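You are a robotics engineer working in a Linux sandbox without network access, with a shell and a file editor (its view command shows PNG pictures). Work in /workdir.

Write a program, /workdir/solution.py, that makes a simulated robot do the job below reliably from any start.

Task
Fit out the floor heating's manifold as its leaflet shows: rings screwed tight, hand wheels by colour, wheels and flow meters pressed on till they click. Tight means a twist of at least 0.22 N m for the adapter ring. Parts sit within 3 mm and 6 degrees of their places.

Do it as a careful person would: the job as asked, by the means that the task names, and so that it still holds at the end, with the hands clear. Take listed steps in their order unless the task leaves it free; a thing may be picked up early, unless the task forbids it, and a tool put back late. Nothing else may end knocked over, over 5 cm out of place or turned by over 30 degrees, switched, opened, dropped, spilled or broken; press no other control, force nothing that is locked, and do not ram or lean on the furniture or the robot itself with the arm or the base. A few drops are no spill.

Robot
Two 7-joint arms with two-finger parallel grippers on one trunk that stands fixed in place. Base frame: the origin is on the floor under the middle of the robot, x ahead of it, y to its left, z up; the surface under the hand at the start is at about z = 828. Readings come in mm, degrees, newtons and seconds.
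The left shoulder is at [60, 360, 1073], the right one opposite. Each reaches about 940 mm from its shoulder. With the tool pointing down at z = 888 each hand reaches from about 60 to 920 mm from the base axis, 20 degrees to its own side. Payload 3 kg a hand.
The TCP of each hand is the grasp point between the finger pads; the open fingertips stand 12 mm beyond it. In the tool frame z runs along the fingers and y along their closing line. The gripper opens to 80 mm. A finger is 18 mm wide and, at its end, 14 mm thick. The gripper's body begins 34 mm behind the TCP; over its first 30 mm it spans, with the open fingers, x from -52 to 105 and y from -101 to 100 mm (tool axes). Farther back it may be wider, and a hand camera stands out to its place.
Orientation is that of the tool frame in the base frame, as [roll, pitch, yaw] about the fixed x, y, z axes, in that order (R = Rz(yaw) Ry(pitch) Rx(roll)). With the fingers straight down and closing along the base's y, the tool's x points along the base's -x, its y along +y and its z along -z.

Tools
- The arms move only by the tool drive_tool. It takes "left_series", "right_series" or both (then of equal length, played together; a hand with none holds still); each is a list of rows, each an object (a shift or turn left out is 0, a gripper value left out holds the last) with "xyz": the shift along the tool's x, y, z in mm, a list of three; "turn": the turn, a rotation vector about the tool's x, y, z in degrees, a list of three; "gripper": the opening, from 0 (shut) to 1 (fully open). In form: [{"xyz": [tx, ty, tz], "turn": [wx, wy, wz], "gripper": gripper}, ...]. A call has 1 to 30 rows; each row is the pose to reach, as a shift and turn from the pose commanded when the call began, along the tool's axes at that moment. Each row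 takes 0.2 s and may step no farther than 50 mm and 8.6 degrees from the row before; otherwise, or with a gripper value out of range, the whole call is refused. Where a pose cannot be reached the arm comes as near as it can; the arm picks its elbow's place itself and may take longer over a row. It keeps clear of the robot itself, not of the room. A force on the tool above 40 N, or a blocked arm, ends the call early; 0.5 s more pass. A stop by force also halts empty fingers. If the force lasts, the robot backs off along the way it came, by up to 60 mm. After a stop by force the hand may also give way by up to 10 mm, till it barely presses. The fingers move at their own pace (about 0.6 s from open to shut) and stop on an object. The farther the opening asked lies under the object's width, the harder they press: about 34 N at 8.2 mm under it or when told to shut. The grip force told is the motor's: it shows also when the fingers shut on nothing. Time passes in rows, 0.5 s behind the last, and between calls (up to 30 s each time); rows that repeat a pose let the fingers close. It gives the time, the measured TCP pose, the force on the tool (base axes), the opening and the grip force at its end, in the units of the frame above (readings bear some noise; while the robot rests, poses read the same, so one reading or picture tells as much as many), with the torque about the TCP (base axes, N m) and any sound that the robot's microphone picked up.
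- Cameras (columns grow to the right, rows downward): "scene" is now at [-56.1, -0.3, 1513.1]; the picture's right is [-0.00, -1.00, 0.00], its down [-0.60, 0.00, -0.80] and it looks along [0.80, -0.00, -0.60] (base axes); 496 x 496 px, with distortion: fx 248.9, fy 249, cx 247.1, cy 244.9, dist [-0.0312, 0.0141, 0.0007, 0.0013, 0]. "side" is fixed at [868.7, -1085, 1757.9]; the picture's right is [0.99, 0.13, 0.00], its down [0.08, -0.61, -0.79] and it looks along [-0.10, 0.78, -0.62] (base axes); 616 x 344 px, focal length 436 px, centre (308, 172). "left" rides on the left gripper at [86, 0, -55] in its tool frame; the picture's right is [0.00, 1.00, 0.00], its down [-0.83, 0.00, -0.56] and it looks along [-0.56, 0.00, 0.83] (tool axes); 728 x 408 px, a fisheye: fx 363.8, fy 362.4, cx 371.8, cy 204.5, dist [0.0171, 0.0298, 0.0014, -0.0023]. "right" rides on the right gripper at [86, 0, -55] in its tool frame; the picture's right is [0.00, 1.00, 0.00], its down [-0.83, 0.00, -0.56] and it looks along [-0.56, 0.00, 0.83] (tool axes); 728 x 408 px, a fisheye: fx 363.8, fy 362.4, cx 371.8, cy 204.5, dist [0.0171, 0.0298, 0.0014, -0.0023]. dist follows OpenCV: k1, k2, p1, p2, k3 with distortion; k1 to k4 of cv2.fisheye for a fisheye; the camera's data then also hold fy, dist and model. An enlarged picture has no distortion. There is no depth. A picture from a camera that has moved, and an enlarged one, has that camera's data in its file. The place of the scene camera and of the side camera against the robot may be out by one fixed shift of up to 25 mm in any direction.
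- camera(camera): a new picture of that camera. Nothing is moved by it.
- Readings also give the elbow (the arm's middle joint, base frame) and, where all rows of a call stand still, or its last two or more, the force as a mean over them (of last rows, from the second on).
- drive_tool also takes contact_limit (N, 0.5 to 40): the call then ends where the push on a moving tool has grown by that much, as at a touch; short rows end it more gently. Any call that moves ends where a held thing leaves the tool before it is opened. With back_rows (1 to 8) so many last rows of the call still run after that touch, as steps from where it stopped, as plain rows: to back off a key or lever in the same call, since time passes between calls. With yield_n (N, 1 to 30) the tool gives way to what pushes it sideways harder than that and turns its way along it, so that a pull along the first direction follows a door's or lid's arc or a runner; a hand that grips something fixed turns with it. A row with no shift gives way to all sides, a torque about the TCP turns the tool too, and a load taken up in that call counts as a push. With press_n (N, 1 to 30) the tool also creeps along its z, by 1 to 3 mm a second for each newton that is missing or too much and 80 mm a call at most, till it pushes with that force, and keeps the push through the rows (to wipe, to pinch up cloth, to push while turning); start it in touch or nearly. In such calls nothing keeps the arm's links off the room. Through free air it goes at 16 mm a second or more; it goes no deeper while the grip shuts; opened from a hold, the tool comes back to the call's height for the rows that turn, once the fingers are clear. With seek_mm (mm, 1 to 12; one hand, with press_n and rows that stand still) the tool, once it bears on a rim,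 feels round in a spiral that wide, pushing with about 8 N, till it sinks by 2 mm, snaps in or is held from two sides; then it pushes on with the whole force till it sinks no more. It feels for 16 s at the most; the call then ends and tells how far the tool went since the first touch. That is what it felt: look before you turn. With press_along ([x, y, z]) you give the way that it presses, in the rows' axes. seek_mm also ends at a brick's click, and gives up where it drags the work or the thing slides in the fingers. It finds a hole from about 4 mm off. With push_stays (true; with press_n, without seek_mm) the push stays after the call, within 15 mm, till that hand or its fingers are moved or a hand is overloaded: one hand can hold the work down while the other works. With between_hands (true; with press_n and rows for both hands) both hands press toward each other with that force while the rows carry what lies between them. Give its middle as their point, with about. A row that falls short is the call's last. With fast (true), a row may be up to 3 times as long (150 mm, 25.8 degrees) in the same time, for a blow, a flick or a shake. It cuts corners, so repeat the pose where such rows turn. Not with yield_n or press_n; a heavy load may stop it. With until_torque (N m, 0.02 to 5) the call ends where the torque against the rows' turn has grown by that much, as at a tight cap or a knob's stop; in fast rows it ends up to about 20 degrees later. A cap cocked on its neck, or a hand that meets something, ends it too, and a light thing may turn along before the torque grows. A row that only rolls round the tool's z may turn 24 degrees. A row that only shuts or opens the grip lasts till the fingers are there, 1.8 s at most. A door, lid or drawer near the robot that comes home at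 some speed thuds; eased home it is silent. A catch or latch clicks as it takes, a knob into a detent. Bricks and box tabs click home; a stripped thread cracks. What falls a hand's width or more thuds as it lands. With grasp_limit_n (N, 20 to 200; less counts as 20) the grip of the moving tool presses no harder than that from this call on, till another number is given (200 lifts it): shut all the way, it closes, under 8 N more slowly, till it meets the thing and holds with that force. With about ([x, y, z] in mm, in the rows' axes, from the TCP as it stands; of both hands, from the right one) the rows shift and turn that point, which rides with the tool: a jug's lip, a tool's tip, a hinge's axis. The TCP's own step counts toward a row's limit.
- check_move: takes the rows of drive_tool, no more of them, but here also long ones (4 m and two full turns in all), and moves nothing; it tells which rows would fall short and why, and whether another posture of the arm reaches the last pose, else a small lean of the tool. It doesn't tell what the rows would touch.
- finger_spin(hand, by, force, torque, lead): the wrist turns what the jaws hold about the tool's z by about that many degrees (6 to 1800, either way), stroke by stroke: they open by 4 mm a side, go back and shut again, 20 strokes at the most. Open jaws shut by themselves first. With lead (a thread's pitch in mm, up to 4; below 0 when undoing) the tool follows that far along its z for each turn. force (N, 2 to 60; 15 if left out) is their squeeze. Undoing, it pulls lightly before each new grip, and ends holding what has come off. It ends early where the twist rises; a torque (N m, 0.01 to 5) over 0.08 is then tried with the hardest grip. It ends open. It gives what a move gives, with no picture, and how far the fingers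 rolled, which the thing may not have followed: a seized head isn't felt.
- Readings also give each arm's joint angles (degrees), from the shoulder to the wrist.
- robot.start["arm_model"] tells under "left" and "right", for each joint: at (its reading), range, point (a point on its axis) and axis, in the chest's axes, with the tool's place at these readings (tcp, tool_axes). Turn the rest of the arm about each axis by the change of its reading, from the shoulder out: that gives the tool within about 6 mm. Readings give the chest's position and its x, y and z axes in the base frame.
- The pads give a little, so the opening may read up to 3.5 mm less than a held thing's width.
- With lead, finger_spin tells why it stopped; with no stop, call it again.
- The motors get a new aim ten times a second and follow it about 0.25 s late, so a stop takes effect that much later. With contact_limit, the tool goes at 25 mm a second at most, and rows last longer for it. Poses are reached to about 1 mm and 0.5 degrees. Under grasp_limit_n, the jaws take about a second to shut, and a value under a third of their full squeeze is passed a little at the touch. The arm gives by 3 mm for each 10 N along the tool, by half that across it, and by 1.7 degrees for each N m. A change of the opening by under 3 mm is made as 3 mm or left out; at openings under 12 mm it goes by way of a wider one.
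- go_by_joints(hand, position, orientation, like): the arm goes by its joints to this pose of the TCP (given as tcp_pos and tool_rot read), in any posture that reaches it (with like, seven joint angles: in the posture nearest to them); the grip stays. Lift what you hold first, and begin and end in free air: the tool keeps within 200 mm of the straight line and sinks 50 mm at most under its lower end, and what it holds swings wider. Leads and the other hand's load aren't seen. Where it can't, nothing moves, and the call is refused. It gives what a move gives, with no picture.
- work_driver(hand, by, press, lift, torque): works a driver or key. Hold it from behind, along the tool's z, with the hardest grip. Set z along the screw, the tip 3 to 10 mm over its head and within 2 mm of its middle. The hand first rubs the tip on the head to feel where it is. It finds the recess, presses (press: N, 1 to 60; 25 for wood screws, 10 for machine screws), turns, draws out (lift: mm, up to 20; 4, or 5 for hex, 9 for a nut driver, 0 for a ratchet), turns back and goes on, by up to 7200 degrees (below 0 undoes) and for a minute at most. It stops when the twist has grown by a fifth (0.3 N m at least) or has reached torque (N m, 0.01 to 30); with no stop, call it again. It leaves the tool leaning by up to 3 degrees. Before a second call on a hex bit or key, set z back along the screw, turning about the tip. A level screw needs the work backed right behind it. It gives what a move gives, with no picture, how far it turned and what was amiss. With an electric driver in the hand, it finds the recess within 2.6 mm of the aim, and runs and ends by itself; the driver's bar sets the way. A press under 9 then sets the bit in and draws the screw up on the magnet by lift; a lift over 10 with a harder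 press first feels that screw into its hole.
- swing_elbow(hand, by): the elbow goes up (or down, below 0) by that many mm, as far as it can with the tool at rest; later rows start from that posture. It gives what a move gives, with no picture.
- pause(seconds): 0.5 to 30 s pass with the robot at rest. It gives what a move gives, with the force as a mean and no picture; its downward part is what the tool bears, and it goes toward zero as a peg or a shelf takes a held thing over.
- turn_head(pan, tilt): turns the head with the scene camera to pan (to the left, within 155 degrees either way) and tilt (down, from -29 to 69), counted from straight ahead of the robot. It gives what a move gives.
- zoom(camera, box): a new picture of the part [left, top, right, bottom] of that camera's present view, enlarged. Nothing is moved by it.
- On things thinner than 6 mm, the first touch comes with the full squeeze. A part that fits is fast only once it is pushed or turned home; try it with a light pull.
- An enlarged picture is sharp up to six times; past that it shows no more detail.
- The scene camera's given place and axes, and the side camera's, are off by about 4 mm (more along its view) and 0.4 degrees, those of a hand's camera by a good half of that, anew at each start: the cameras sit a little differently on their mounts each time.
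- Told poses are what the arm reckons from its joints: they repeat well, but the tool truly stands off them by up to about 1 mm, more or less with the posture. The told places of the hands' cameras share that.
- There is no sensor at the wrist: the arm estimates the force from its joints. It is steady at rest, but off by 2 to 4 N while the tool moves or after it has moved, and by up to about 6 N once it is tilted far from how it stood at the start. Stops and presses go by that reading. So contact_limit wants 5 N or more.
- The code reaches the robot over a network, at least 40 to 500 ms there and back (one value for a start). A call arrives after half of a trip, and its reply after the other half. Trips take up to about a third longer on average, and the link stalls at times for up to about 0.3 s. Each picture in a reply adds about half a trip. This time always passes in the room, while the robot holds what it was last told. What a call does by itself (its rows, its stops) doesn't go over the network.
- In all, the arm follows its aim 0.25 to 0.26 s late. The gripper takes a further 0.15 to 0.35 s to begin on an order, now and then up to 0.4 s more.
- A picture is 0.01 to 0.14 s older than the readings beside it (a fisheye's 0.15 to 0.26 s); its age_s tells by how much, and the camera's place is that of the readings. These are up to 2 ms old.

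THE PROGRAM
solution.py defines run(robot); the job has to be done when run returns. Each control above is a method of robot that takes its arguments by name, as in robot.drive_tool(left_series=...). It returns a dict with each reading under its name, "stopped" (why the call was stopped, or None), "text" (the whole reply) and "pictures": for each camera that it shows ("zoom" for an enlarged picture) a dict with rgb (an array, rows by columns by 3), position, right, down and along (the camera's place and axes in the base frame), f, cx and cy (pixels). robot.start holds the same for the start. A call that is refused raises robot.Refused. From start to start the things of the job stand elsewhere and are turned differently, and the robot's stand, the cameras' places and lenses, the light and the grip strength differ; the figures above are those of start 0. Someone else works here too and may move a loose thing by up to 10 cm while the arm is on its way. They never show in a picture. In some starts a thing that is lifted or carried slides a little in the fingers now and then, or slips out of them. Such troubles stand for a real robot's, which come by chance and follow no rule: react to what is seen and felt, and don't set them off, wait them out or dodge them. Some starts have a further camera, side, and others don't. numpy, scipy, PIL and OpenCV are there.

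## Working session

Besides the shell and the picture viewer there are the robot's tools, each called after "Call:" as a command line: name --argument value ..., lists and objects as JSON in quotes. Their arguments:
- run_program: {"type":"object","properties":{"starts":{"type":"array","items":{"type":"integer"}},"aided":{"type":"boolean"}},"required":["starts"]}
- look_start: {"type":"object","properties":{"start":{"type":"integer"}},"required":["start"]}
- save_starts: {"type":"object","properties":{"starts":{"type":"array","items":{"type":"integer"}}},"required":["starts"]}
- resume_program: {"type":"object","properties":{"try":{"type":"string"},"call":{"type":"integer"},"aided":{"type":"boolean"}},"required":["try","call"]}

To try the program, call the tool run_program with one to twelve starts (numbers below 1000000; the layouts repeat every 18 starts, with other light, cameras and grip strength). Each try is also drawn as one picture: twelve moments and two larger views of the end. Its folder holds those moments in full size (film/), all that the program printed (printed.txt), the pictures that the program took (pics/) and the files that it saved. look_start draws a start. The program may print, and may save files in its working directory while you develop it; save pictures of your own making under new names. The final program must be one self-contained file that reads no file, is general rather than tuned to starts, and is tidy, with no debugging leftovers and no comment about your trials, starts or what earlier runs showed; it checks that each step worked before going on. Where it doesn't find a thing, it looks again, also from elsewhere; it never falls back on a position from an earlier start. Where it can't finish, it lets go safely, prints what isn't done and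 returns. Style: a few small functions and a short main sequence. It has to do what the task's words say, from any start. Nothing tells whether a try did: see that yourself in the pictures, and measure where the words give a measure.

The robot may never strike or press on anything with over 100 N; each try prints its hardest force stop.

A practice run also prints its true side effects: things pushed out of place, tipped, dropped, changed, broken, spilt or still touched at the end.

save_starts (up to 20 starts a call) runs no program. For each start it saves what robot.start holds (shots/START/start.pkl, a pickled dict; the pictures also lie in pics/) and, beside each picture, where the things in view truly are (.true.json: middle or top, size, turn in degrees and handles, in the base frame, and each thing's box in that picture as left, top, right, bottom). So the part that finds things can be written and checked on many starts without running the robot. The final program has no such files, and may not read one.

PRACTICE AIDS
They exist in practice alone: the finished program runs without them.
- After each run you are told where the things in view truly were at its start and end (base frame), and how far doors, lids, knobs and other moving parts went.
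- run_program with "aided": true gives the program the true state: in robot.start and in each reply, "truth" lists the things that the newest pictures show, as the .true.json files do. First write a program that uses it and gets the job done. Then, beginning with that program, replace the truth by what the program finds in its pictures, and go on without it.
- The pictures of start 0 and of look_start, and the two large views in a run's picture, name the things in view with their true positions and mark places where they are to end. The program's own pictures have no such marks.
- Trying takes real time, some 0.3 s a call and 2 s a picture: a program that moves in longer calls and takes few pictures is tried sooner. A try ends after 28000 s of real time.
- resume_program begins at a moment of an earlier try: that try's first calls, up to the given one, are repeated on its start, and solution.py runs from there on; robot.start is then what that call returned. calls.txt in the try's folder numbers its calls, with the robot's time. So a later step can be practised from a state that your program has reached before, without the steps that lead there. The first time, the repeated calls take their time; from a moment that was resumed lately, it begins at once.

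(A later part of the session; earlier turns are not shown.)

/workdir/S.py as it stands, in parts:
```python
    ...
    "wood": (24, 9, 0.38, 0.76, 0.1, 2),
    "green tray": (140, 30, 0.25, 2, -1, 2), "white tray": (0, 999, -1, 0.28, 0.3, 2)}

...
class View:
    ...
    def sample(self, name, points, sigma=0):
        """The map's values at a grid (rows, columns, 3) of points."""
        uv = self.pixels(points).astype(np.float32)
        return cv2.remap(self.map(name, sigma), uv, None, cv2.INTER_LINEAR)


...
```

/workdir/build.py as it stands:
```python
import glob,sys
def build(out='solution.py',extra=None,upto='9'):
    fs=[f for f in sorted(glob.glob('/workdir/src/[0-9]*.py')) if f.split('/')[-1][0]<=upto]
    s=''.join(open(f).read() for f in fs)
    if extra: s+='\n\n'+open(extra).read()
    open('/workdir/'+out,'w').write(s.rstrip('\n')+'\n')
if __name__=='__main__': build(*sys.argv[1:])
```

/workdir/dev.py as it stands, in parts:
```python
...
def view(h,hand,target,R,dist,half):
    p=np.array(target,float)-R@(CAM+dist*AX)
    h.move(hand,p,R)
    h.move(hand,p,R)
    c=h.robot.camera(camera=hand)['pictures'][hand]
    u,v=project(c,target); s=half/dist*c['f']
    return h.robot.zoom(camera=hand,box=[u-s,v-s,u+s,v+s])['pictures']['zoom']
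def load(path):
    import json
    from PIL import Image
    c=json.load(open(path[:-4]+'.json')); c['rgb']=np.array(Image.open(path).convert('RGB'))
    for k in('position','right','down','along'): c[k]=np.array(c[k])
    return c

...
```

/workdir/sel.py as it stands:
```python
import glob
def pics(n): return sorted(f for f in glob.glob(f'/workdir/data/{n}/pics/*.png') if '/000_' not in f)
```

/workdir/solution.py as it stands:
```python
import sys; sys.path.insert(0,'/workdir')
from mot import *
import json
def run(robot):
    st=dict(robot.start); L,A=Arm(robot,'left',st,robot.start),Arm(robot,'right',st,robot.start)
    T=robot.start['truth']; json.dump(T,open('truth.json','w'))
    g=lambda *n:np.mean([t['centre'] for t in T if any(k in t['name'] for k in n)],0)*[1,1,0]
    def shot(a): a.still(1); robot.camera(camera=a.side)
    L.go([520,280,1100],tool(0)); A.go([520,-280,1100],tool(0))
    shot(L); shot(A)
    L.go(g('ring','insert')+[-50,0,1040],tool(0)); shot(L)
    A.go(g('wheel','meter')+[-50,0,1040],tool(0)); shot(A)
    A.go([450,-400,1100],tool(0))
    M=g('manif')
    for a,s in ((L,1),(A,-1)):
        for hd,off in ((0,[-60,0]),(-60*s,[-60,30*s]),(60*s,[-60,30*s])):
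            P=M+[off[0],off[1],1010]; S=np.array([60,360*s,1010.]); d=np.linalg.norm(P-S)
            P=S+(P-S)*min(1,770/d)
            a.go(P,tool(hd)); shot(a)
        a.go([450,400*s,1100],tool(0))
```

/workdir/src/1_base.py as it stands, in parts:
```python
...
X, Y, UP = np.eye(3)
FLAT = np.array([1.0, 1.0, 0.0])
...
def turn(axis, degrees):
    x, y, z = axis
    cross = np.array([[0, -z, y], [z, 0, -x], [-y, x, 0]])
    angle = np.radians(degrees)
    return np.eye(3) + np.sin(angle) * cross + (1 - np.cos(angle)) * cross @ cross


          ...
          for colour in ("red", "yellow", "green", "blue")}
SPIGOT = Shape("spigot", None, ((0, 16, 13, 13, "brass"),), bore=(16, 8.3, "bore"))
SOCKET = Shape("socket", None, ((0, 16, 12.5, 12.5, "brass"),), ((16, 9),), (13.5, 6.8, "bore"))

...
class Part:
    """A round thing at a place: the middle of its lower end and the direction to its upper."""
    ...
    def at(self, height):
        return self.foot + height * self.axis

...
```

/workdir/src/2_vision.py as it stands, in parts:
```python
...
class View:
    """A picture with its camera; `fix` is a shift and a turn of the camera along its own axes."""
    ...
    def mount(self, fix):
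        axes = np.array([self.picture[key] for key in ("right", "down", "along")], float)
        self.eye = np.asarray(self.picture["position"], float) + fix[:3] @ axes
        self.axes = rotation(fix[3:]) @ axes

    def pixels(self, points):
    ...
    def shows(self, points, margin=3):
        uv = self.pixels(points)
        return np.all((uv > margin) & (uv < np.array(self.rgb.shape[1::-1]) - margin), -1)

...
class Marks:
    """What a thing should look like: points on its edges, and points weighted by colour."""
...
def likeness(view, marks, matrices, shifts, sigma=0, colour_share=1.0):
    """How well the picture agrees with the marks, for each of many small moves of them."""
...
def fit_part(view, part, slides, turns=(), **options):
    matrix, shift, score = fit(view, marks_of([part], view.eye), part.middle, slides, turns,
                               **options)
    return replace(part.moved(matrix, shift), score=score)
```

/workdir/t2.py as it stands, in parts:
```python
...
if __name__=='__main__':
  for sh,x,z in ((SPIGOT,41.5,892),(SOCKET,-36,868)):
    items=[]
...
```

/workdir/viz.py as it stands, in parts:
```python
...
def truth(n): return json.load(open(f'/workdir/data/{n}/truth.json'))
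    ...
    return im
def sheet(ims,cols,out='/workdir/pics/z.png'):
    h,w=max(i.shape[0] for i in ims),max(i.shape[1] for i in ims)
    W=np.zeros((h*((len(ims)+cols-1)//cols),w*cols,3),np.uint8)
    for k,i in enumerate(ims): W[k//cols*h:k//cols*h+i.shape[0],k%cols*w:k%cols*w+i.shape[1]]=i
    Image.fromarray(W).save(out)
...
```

```bash
cd /workdir && sed -i 's/((0, 16, 13, 13, "brass"),), bore=(16, 8.3, "bore")/((0, 16, 12.5, 12.5, "brass"),), bore=(16, 8.25, "bore")/; s/((0, 16, 12.5, 12.5, "brass"),), ((16, 9),), (13.5, 6.8, "bore")/((0, 16, 12.9, 12.9, "brass"),), ((16, 8.8),), (13.5, 7.25, "bore")/' src/1_base.py && python3 t2.py && cat > t3.py <<'E'
from viz import *
import pickle
obs={}
for n in range(18):
    m=truth(n)[0]; R=turn(UP,m['yaw']+90); c=np.array(m['centre'])*FLAT
    for side,fs in (('L',pics(n)[4:7]+pics(n)[:1]),('R',pics(n)[7:10]+pics(n)[1:2])):
        O=[]
        for f in fs:
            v=View(load(f)); o=[]
            for row,(sh,x,z) in enumerate(((SPIGOT,41.5,892),(SOCKET,-35,868))):
                for y in (-93,-31,31,93):
                    p=Part(sh,c+R@[x,y,z],UP)
                    if not v.shows(p.at(16),25): continue
                    q=fit_part(v,p,[6*X,6*Y],finest=.08)
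                    if q.score>1.3: o.append((row,y,v.pixels(q.at(16)),q.score))
            pic=dict(v.picture); pic['rgb']=np.zeros((1,1,3)); O.append((pic,o))
        obs[n,side]=O
pickle.dump(obs,open('obs.pkl','wb'))
E
python3 t3.py; cat > t4.py <<'E'
from viz import *
import pickle
obs=pickle.load(open('obs.pkl','rb'))
def res(O,fix,man,geo):
    R=turn(UP,man[3]); out=[]
    for v,o in O:
        if not o: continue
        v.mount(fix); P=np.array([[geo[0] if r==0 else geo[1],y*geo[3],908 if r==0 else geo[2]] for r,y,_,_ in o])@R.T+man[:3]
        out.append((v.pixels(P)-[u for _,_,u,_ in o]).ravel())
    return np.concatenate(out)
G=[]
for free in (1,0):
  for n in range(18):
    m=truth(n)[0]; line=f'{n:2d}'
    for side in 'LR':
        O=[(View(p),o) for p,o in obs[n,side]]
        g0=np.array([41.5,-35,884,1.]) if free else np.median(G,0)
        def F(x):
            g=g0+np.r_[0,x[10:12],0] if free else g0
            return np.r_[res(O,x[:6],x[6:10],g)/.3,x[:3]/2,x[3:6]/.25,x[8]/1.,x[10:]*1e-3]
        s=least_squares(F,np.r_[np.zeros(6),m['centre'][:2],0,m['yaw']+90,0,0],loss='soft_l1'); x=s.x
        if free: G.append(g0+np.r_[0,x[10:12],0])
        else: line+=f" {side} n{sum(len(o) for _,o in O)} rms {np.sqrt(np.mean(s.fun[:-9]**2))*.3:.2f} fix {x[:6]} d {x[6:10]-np.r_[m['centre'][:2],0,m['yaw']+90]}"
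    if not free: print(line)
  if free: print(np.median(G,0),np.std(G,0))
E
python3 t4.py
```

```text
spigot 54 1.6533951696416518
  h 11.5 r 13.75 0.37
  h 16.0 r 8.25 1.32
  h 16.0 r 12.5 0.91
  h 18.0 r 9.75 0.82
socket 54 1.6477256699944192
  h 12.0 r 11.75 0.54
  h 14.0 r 7.25 1.22
  h 15.0 r 13.25 0.8
  h 16.5 r 8.75 0.92
[ 41.5  -36.73 892.19   1.  ] [0.   0.18 0.27 0.  ]
 0 L n29 rms 0.35 fix [-0.68  0.82  0.79 -0.25 -0.06  0.13] d [ 0.64 -0.26  0.02 -0.17] R n28 rms 0.31 fix [-1.48  3.05  1.4   0.03 -0.11 -0.01] d [ 0.26  0.21  0.02 -0.15]
 1 L n29 rms 0.31 fix [-1.47  0.22  1.52  0.12 -0.12  0.03] d [1.1  0.23 0.19 0.68] R n27 rms 0.35 fix [-0.87 -1.9   1.71  0.   -0.14  0.09] d [0.97 0.58 0.52 0.47]
 2 L n22 rms 0.40 fix [ 3.17 -0.68 -0.7  -0.01 -0.12  0.38] d [ 0.91 -0.33 -0.05 -0.24] R n23 rms 0.30 fix [ 2.23 -0.94  0.64 -0.26  0.29 -0.17] d [ 1.45 -1.16  0.22 -0.65]
 3 L n25 rms 0.35 fix [ 0.02 -1.36  3.41  0.06 -0.05  0.12] d [ 0.13 -0.23  0.58  0.25] R n24 rms 0.46 fix [-0.57 -1.1   2.68 -0.17  0.07  0.29] d [0.44 0.12 0.56 0.24]
 4 L n26 rms 0.29 fix [ 0.43  0.18 -0.38  0.14 -0.35  0.19] d [ 0.77  0.94 -0.08  0.64] R n28 rms 0.34 fix [ 0.95  0.2   1.46 -0.03  0.08  0.17] d [-0.22  1.15  0.26  0.4 ]
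 5 L n27 rms 0.25 fix [ 1.32  0.62 -5.03 -0.32 -0.12 -0.15] d [ 1.63  0.76 -0.55  0.26] R n28 rms 0.33 fix [-0.14  1.1   1.33 -0.07  0.09 -0.37] d [ 1.48 -0.33  0.07  0.15]
 6 L n27 rms 0.27 fix [ 0.45 -0.56  1.64 -0.09 -0.07  0.15] d [ 0.99  0.15  0.36 -0.11] R n26 rms 0.26 fix [-1.24  2.25  2.28  0.47 -0.03 -0.11] d [ 0.85  0.28  0.1  -0.32]
 7 L n29 rms 0.26 fix [ 0.77  0.19 -3.54  0.06 -0.07  0.17] d [-0.16 -0.16 -0.48  0.48] R n31 rms 0.33 fix [ 0.56  0.78 -3.13 -0.09 -0.04 -0.03] d [ 0.48 -1.78 -0.56  0.33]
 8 L n23 rms 0.30 fix [ 0.67  2.51  0.83 -0.12  0.36  0.18] d [ 0.42  0.15 -0.07  0.23] R n27 rms 0.32 fix [ 0.82 -0.61 -0.33  0.25 -0.08 -0.35] d [0.59 1.33 0.01 0.11]
 9 L n22 rms 0.29 fix [-1.77 -0.3   1.05 -0.25 -0.15 -0.02] d [1.28 0.29 0.24 0.31] R n27 rms 0.31 fix [-0.38  1.27 -1.86  0.3  -0.22  0.04] d [ 0.48  0.32 -0.49  0.28]
10 L n23 rms 0.29 fix [ 1.22  0.44  4.61 -0.08 -0.31  0.22] d [ 0.67  0.19  0.33 -0.16] R n29 rms 0.33 fix [-0.08  0.19  0.49  0.16 -0.08  0.06] d [ 0.86 -0.01  0.08 -0.28]
11 L n28 rms 0.25 fix [-0.6   0.73  2.26  0.07 -0.05 -0.28] d [ 0.28 -0.23  0.2   0.12] R n31 rms 0.39 fix [-0.5  -1.75  0.02  0.25 -0.13 -0.08] d [ 0.75 -0.4   0.22  0.2 ]
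12 L n23 rms 0.33 fix [ 0.17  2.27 -0.64  0.17 -0.35  0.77] d [ 0.48  0.01 -0.34  0.02] R n25 rms 0.28 fix [ 0.9  -0.9  -0.9   0.24 -0.04 -0.03] d [ 0.11 -0.18 -0.06 -0.33]
13 L n31 rms 0.23 fix [ 0.84 -0.15 -3.   -0.03  0.21 -0.01] d [ 0.37 -0.7  -0.37 -0.55] R n27 rms 0.40 fix [-1.    0.63 -0.04  0.24 -0.01  0.01] d [ 0.49  0.2  -0.03 -0.34]
14 L n22 rms 0.27 fix [-4.67 -0.97 -0.45 -0.01 -0.48  0.84] d [0.99 0.32 0.05 0.41] R n24 rms 0.28 fix [-0.07  1.02 -0.6   0.23  0.04 -0.08] d [ 0.97 -0.53 -0.25 -0.47]
15 L n26 rms 0.32 fix [ 1.22  0.89  4.6   0.08 -0.17  0.19] d [0.96 2.34 0.28 0.39] R n28 rms 0.35 fix [-2.19  1.29  1.08  0.08 -0.1  -0.14] d [-0.43  0.95  0.05  0.07]
16 L n22 rms 0.27 fix [ 3.57 -0.55 -2.55  0.07  0.19 -0.32] d [ 0.92 -0.5  -0.26 -0.07] R n27 rms 0.27 fix [-0.15  0.52 -0.92  0.11  0.19 -0.  ] d [ 0.96 -0.22 -0.24  0.22]
17 L n26 rms 0.31 fix [ 0.76 -0.44  0.25 -0.24 -0.12  0.07] d [1.2  0.99 0.11 0.67] R n23 rms 0.59 fix [ 2.62 -0.93  9.28  0.11 -0.11  0.13] d [0.54 0.56 0.6  0.54]
```

```bash
cd /workdir && sed -i 's/((0, 16, 12.9, 12.9, "brass"),), ((16, 8.8),), (13.5, 7.25, "bore")/((0, 16, 12.3, 12.3, "brass"),), ((16, 8.4),), (13.8, 6.95, "bore")/' src/1_base.py && sed -i 's/(SPIGOT,41.5,892),(SOCKET,-36,868)/(SPIGOT,42,892),(SOCKET,-36,876)/' t2.py && sed -i 's/(SPIGOT,41.5,892),(SOCKET,-35,868)/(SPIGOT,42,892),(SOCKET,-36,876)/' t3.py && sed -i 's/g0=np.array(\[41.5,-35,884,1.\])/g0=np.array([42,-36,892,1.])/; s/x\[:3\]\/2,/x[:3]\/[1.5,1.5,3],/' t4.py && python3 - <<'E'
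s=open('/workdir/t4.py').read()
s=s.replace("        if free: G.append","        FX[n,side]=x[:10]\n        if free: G.append").replace("G=[]","G=[];FX={}")+"pickle.dump(FX,open('fix.pkl','wb'))\n"
s=s.replace("if not free: print(line)","if not free and n in (2,5,15,17): print(line)")
open('/workdir/t4.py','w').write(s)
E
python3 t2.py; python3 t3.py; python3 t4.py; cat >> viz.py <<'E'
import pickle
FIX=pickle.load(open('/workdir/fix.pkl','rb'))
def cview(n,k):
    f=pics(n)[k]; return View(load(f),FIX[n,'L' if 'left' in f else 'R'][:6])
E
cat > t5.py <<'E'
from viz import *
xs=np.arange(-90,90,.5); zs=np.arange(915,822,-.5); o=np.zeros((len(zs),len(xs))); N=0
for n in range(0,18):
  for k in (0,4,5,6,7,8,9):
    v=cview(n,k); m=FIX[n,'L' if k in(0,4,5,6) else 'R'][6:]; R=turn(UP,m[3])
    ys=np.array([-66,-62,-58,-4,0,4,58,62,66.])
    mk=Marks(np.column_stack([0*np.r_[ys,ys+2],np.r_[ys,ys+2],np.zeros(18)+870])@R.T+m[:3],np.tile(R[:,1],(18,1)),{})
    sh=(xs[None,:,None]*R[:,0]+(zs-870)[:,None,None]*UP).reshape(-1,3)
    o+=np.concatenate([likeness(v,mk,np.tile(np.eye(3),(len(s),1,1)),s) for s in np.array_split(sh,4)]).reshape(o.shape); N+=1
o/=N
im=cv2.resize((np.clip(o/o.max(),0,1)**2*255).astype(np.uint8),None,fx=3,fy=3); im=np.dstack([im]*3)
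for x in range(-80,90,10): cv2.putText(im,str(x),(int((x+90)*6)-5,12),0,.35,(0,255,255)); cv2.line(im,(int((x+90)*6),14),(int((x+90)*6),22),(0,255,255))
for z in range(830,915,10): cv2.putText(im,str(z),(0,int((915-z)*6)+4),0,.35,(0,255,255))
Image.fromarray(im).save('pics/z.png')
from scipy.ndimage import maximum_filter
for i,j in zip(*np.where((o==maximum_filter(o,7))&(o>.5))): print('x',xs[j],'z',zs[i],round(o[i,j],2))
E
python3 t5.py
```

```text
spigot 54 1.6528436081136695
  h 11.5 r 13.75 0.37
  h 16.0 r 8.25 1.32
  h 16.0 r 12.5 0.91
  h 18.0 r 9.75 0.82
socket 54 1.6693182612858815
  h 12.5 r 11.5 0.54
  h 14.0 r 7.0 1.22
  h 15.0 r 12.75 0.81
  h 16.5 r 8.25 0.93
[ 42.   -36.22 892.03   1.  ] [0.   0.17 0.27 0.  ]
 2 L n23 rms 0.38 fix [ 3.03 -0.68 -0.77  0.01 -0.14  0.37] d [ 0.43 -0.32  0.08 -0.29] R n28 rms 0.32 fix [ 2.15 -1.05  0.72 -0.24  0.3  -0.21] d [ 0.88 -1.25  0.25 -0.65]
 5 L n27 rms 0.24 fix [ 1.34  0.65 -5.09 -0.32 -0.12 -0.14] d [ 1.14  0.77 -0.43  0.26] R n28 rms 0.32 fix [-0.03  0.96  1.47 -0.06  0.11 -0.36] d [ 0.98 -0.33 -0.1   0.15]
15 L n28 rms 0.34 fix [ 1.18  0.67  4.78  0.09 -0.17  0.17] d [0.41 2.28 0.09 0.39] R n28 rms 0.38 fix [-2.05  1.13  1.17  0.1  -0.07 -0.15] d [-0.88  0.91 -0.12  0.07]
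17 L n28 rms 0.30 fix [ 0.66 -0.49  0.18 -0.22 -0.16  0.09] d [0.76 0.91 0.14 0.7 ] R n28 rms 0.55 fix [ 2.71 -0.97  9.38  0.11 -0.08  0.1 ] d [0.12 0.37 0.52 0.55]
x -10.5 z 913.5 0.67
x -67.0 z 909.5 0.55
x 3.5 z 906.0 0.75
x -59.0 z 901.0 0.52
x -2.5 z 900.5 0.68
x -10.0 z 898.0 0.56
x 16.0 z 897.5 1.03
x -60.5 z 896.5 0.7
x -30.5 z 896.5 0.57
x -64.0 z 896.0 0.7
x -8.0 z 895.5 0.55
x -6.0 z 893.0 0.55
x 2.5 z 892.0 0.68
x 56.0 z 885.5 1.17
x 29.5 z 884.5 1.29
x -61.5 z 884.0 0.54
x -58.0 z 884.0 0.74
x -54.5 z 883.5 0.99
x -26.0 z 880.5 0.78
x 28.5 z 879.5 1.32
x -20.0 z 872.0 1.04
x 10.5 z 872.0 0.95
x -48.0 z 871.5 1.34
x -51.0 z 869.5 1.25
x -45.5 z 863.0 1.02
x -16.0 z 863.0 0.88
x 46.5 z 861.0 1.04
x 26.0 z 853.5 1.33
x -59.5 z 852.5 0.52
x -42.5 z 852.0 1.06
x -59.5 z 847.5 0.51
x -53.0 z 844.0 0.88
x -57.0 z 840.0 0.52
x -29.5 z 835.0 0.51
x -41.5 z 834.0 0.6
x -41.0 z 832.0 0.6
x 34.0 z 831.5 1.05
x 63.0 z 831.0 0.67
x -49.5 z 829.5 0.73
x -35.5 z 827.5 0.77
x -25.0 z 826.0 0.51
x -43.0 z 822.5 0.55
x 44.5 z 822.5 0.83
x 74.5 z 822.5 0.5
```

View /workdir/pics/z.png

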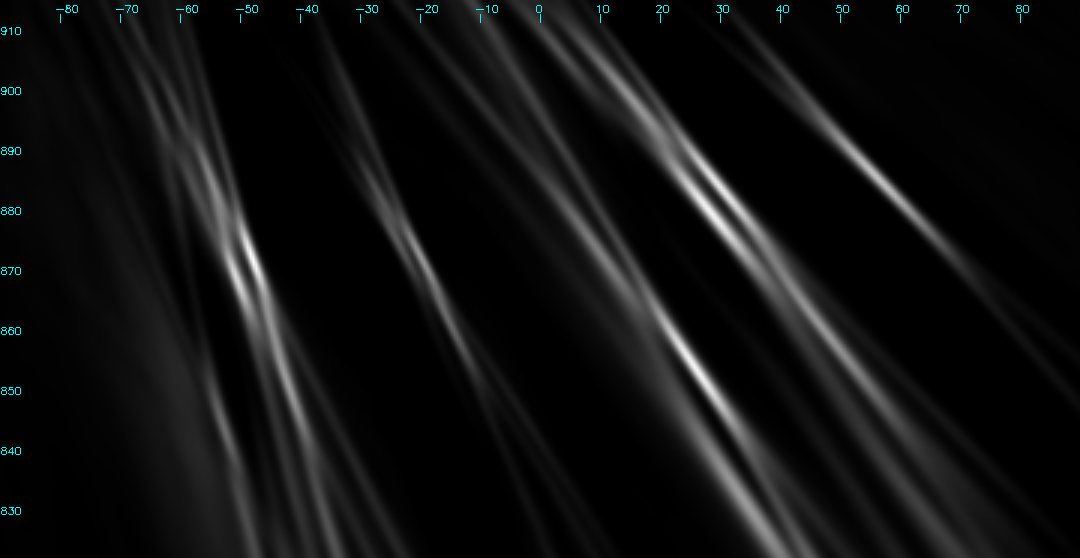

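```bash
cd /workdir
cat > t6.py <<'E'
from viz import *
from scipy.optimize import minimize
def plan(v,name,z,step=2):
    g=np.stack(np.meshgrid(np.arange(400,1000,step),np.arange(-700,700,step),[z],indexing='ij'),-1)[:,:,0].astype(float)
    return g,v.sample(name,g)
def rect(a,b,z):
    P=[];T=[]
    for s in(-1,1):
        for y in np.arange(-b+20,b-19,6): P.append([s*a,y,z]);T.append(Y)
        for x in np.arange(-a+20,a-19,6): P.append([x,s*b,z]);T.append(X)
    return np.array(P),np.array(T)
ims=[]
for name,ks in (('green tray',(2,0,4)),('white tray',(3,1,7))):
  for n in (1,5,8,10):
    v=cview(n,ks[0]); g,m=plan(v,name,842)
    k,lab,st,_=cv2.connectedComponentsWithStats(cv2.morphologyEx((m>.5).astype(np.uint8),cv2.MORPH_OPEN,np.ones((3,3))))
    i=1+np.argmax(st[1:,4]); (cx,cy),(w,h),a=cv2.minAreaRect(g[lab==i][:,:2].astype(np.float32))
    if w>h: w,h,a=h,w,a+90
    a=(a+90)%180-90; V=[cview(n,k) for k in ks]
    def sc(x,sig):
        P,T=rect(100,135,0); P=P*[x[3]/100,x[4]/135,0]; R=turn(UP,x[2]); mk=Marks(P@R.T+[x[0],x[1],x[5]],T@R.T,{})
        return -sum(likeness(u,mk,np.eye(3)[None],np.zeros((1,3)),sig)[0] for u in V)
    best=None
    for z in (838,844,850):
        x=np.array([cx,cy,a,w/2,h/2,z])
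        for sig in(2,1,0): r=minimize(sc,x,args=(sig,),method='Nelder-Mead',options=dict(initial_simplex=np.vstack([x,x+np.diag([1,1,.5,1,1,2])]),xatol=.05,fatol=1e-3)); x=r.x
        if best is None or r.fun<best.fun: best=r
    x=best.x; print(name,n,np.array([cx,cy,a,w/2,h/2]),x,round(best.fun,2))
    if n in(1,8):
        R=turn(UP,x[2]); s=2; G=np.stack(np.meshgrid(np.arange(110,-110,-1/s),np.arange(145,-145,-1/s),[0],indexing='ij'),-1)[:,:,0]@R.T+[x[0],x[1],844]
        im=(cv2.remap(v.rgb,v.pixels(G).astype(np.float32),None,cv2.INTER_CUBIC).clip(0,1)**.6*255).astype(np.uint8)
        for t in range(-140,141,20): cv2.putText(im,str(t),((145-t)*s-8,10),0,.3,(0,255,255)); cv2.putText(im,str(t),(0,(110-t)*s+3),0,.3,(0,255,255))
        ims.append(im)
sheet(ims,2)
E
python3 t6.py
```

```text
green tray 1 [720.13 349.37   2.79  97.4  126.78] [721.16 349.75   2.88  99.78 128.98 840.08] -3.85
green tray 5 [653.94 414.17   1.64  97.56 126.58] [654.41 414.16   1.82  99.64 128.8  840.85] -3.71
green tray 8 [753. 400.   0.  97. 126.] [754.02 399.24  -0.25  99.68 128.85 839.23] -3.45
green tray 10 [703.9  245.87   4.16  97.78 126.77] [704.88 245.96   4.05 100.22 129.05 840.29] -3.77
white tray 1 [ 702.99 -294.92    4.76  100.24  129.72] [ 705.11 -295.33    4.75  101.8   131.83  838.73] -3.83
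white tray 5 [ 894. -510.    0.  104.  190.] [ 896.01 -520.31    0.39   87.6   197.04  823.92] -1.69
white tray 8 [ 764. -247.    0.  102.  129.] [ 767.8  -246.83   -1.59  102.9   133.11  835.6 ] -3.48
white tray 10 [ 720.47 -389.59   -4.24   99.43  129.2 ] [ 721.95 -389.68   -4.22  100.97  130.59  840.09] -3.11
```

View /workdir/pics/z.png

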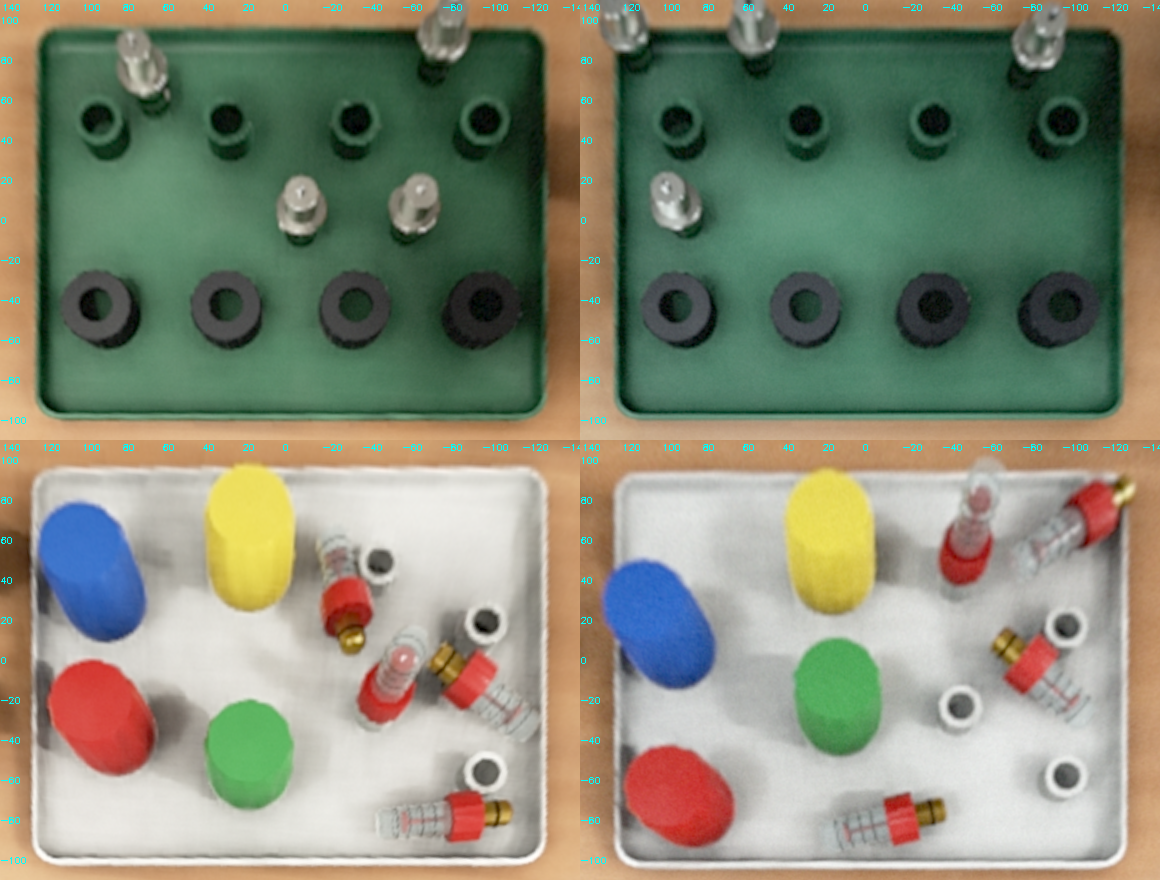

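```bash
cd /workdir && cat > t7.py <<'E'
from viz import *
from scipy.optimize import minimize
a=np.linspace(0,2*np.pi,40,endpoint=False)[:,None]; C=np.cos(a)*X+np.sin(a)*Y; Tn=np.cos(a)*Y-np.sin(a)*X
for name,ks,n,tr,cups in (('green',(2,0,4,5),1,(721.16,349.75,2.88),((46,96),(46,32),(46,-32),(46,-96))),('green',(2,0,4,5),8,(754.02,399.24,-.25),((46,32),(46,-32),(46,-96))),
   ('white',(3,1),1,(704.5,-295.33,4.75),((48,-48),(17,-102),(-57,-102))),('white',(3,1),8,(765.5,-246.8,-1.59),((-24,-48),(17,-102),(-57,-102)))):
    V=[cview(n,k) for k in ks]; R=turn(UP,tr[2])
    for c in cups:
        def sc(x,sig):
            o=R@[x[0],x[1],0]+[tr[0],tr[1],x[2]]
            mk=Marks(np.vstack([o+x[3]*C,o+x[4]*C]),np.vstack([Tn,Tn]),{})
            return -sum(likeness(u,mk,np.eye(3)[None],np.zeros((1,3)),sig)[0] for u in V)
        best=None
        for z in (841,845,849):
            x=np.array([*c,z,7.5,11.])
            for sig in(1,0): r=minimize(sc,x,args=(sig,),method='Nelder-Mead',options=dict(initial_simplex=np.vstack([x,x+np.diag([1,1,1,.5,.5])]),xatol=.05,fatol=1e-3)); x=r.x
            if best is None or r.fun<best.fun: best=r
        print(name,n,best.x,round(best.fun,2))
E
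python3 t7.py
```

```text
green 1 [ 49.55  96.05 845.48   8.06   8.11] -2.77
green 1 [ 48.32  31.75 846.19   7.86   7.86] -3.95
green 1 [ 48.17 -32.25 846.39   7.98   7.98] -4.17
green 1 [ 48.27 -96.27 846.2    7.97   7.99] -5.66
green 8 [ 48.45  32.4  845.36   7.99   8.  ] -4.2
green 8 [ 48.35 -31.57 845.61   8.13   8.12] -4.28
green 8 [ 48.47 -95.63 845.39   8.02   8.03] -4.1
white 1 [ 49.26 -44.88 844.69   6.54   6.52] -2.85
white 1 [ 20.1  -98.37 843.59   6.53   6.53] -2.9
white 1 [-55.37 -97.94 844.14   6.68   6.68] -2.77
white 8 [-20.37 -45.36 843.69   6.58   6.57] -2.86
white 8 [ 19.12 -98.23 844.71   6.28   6.28] -2.69
white 8 [-55.22 -98.36 843.62   6.49   6.49] -2.84
```

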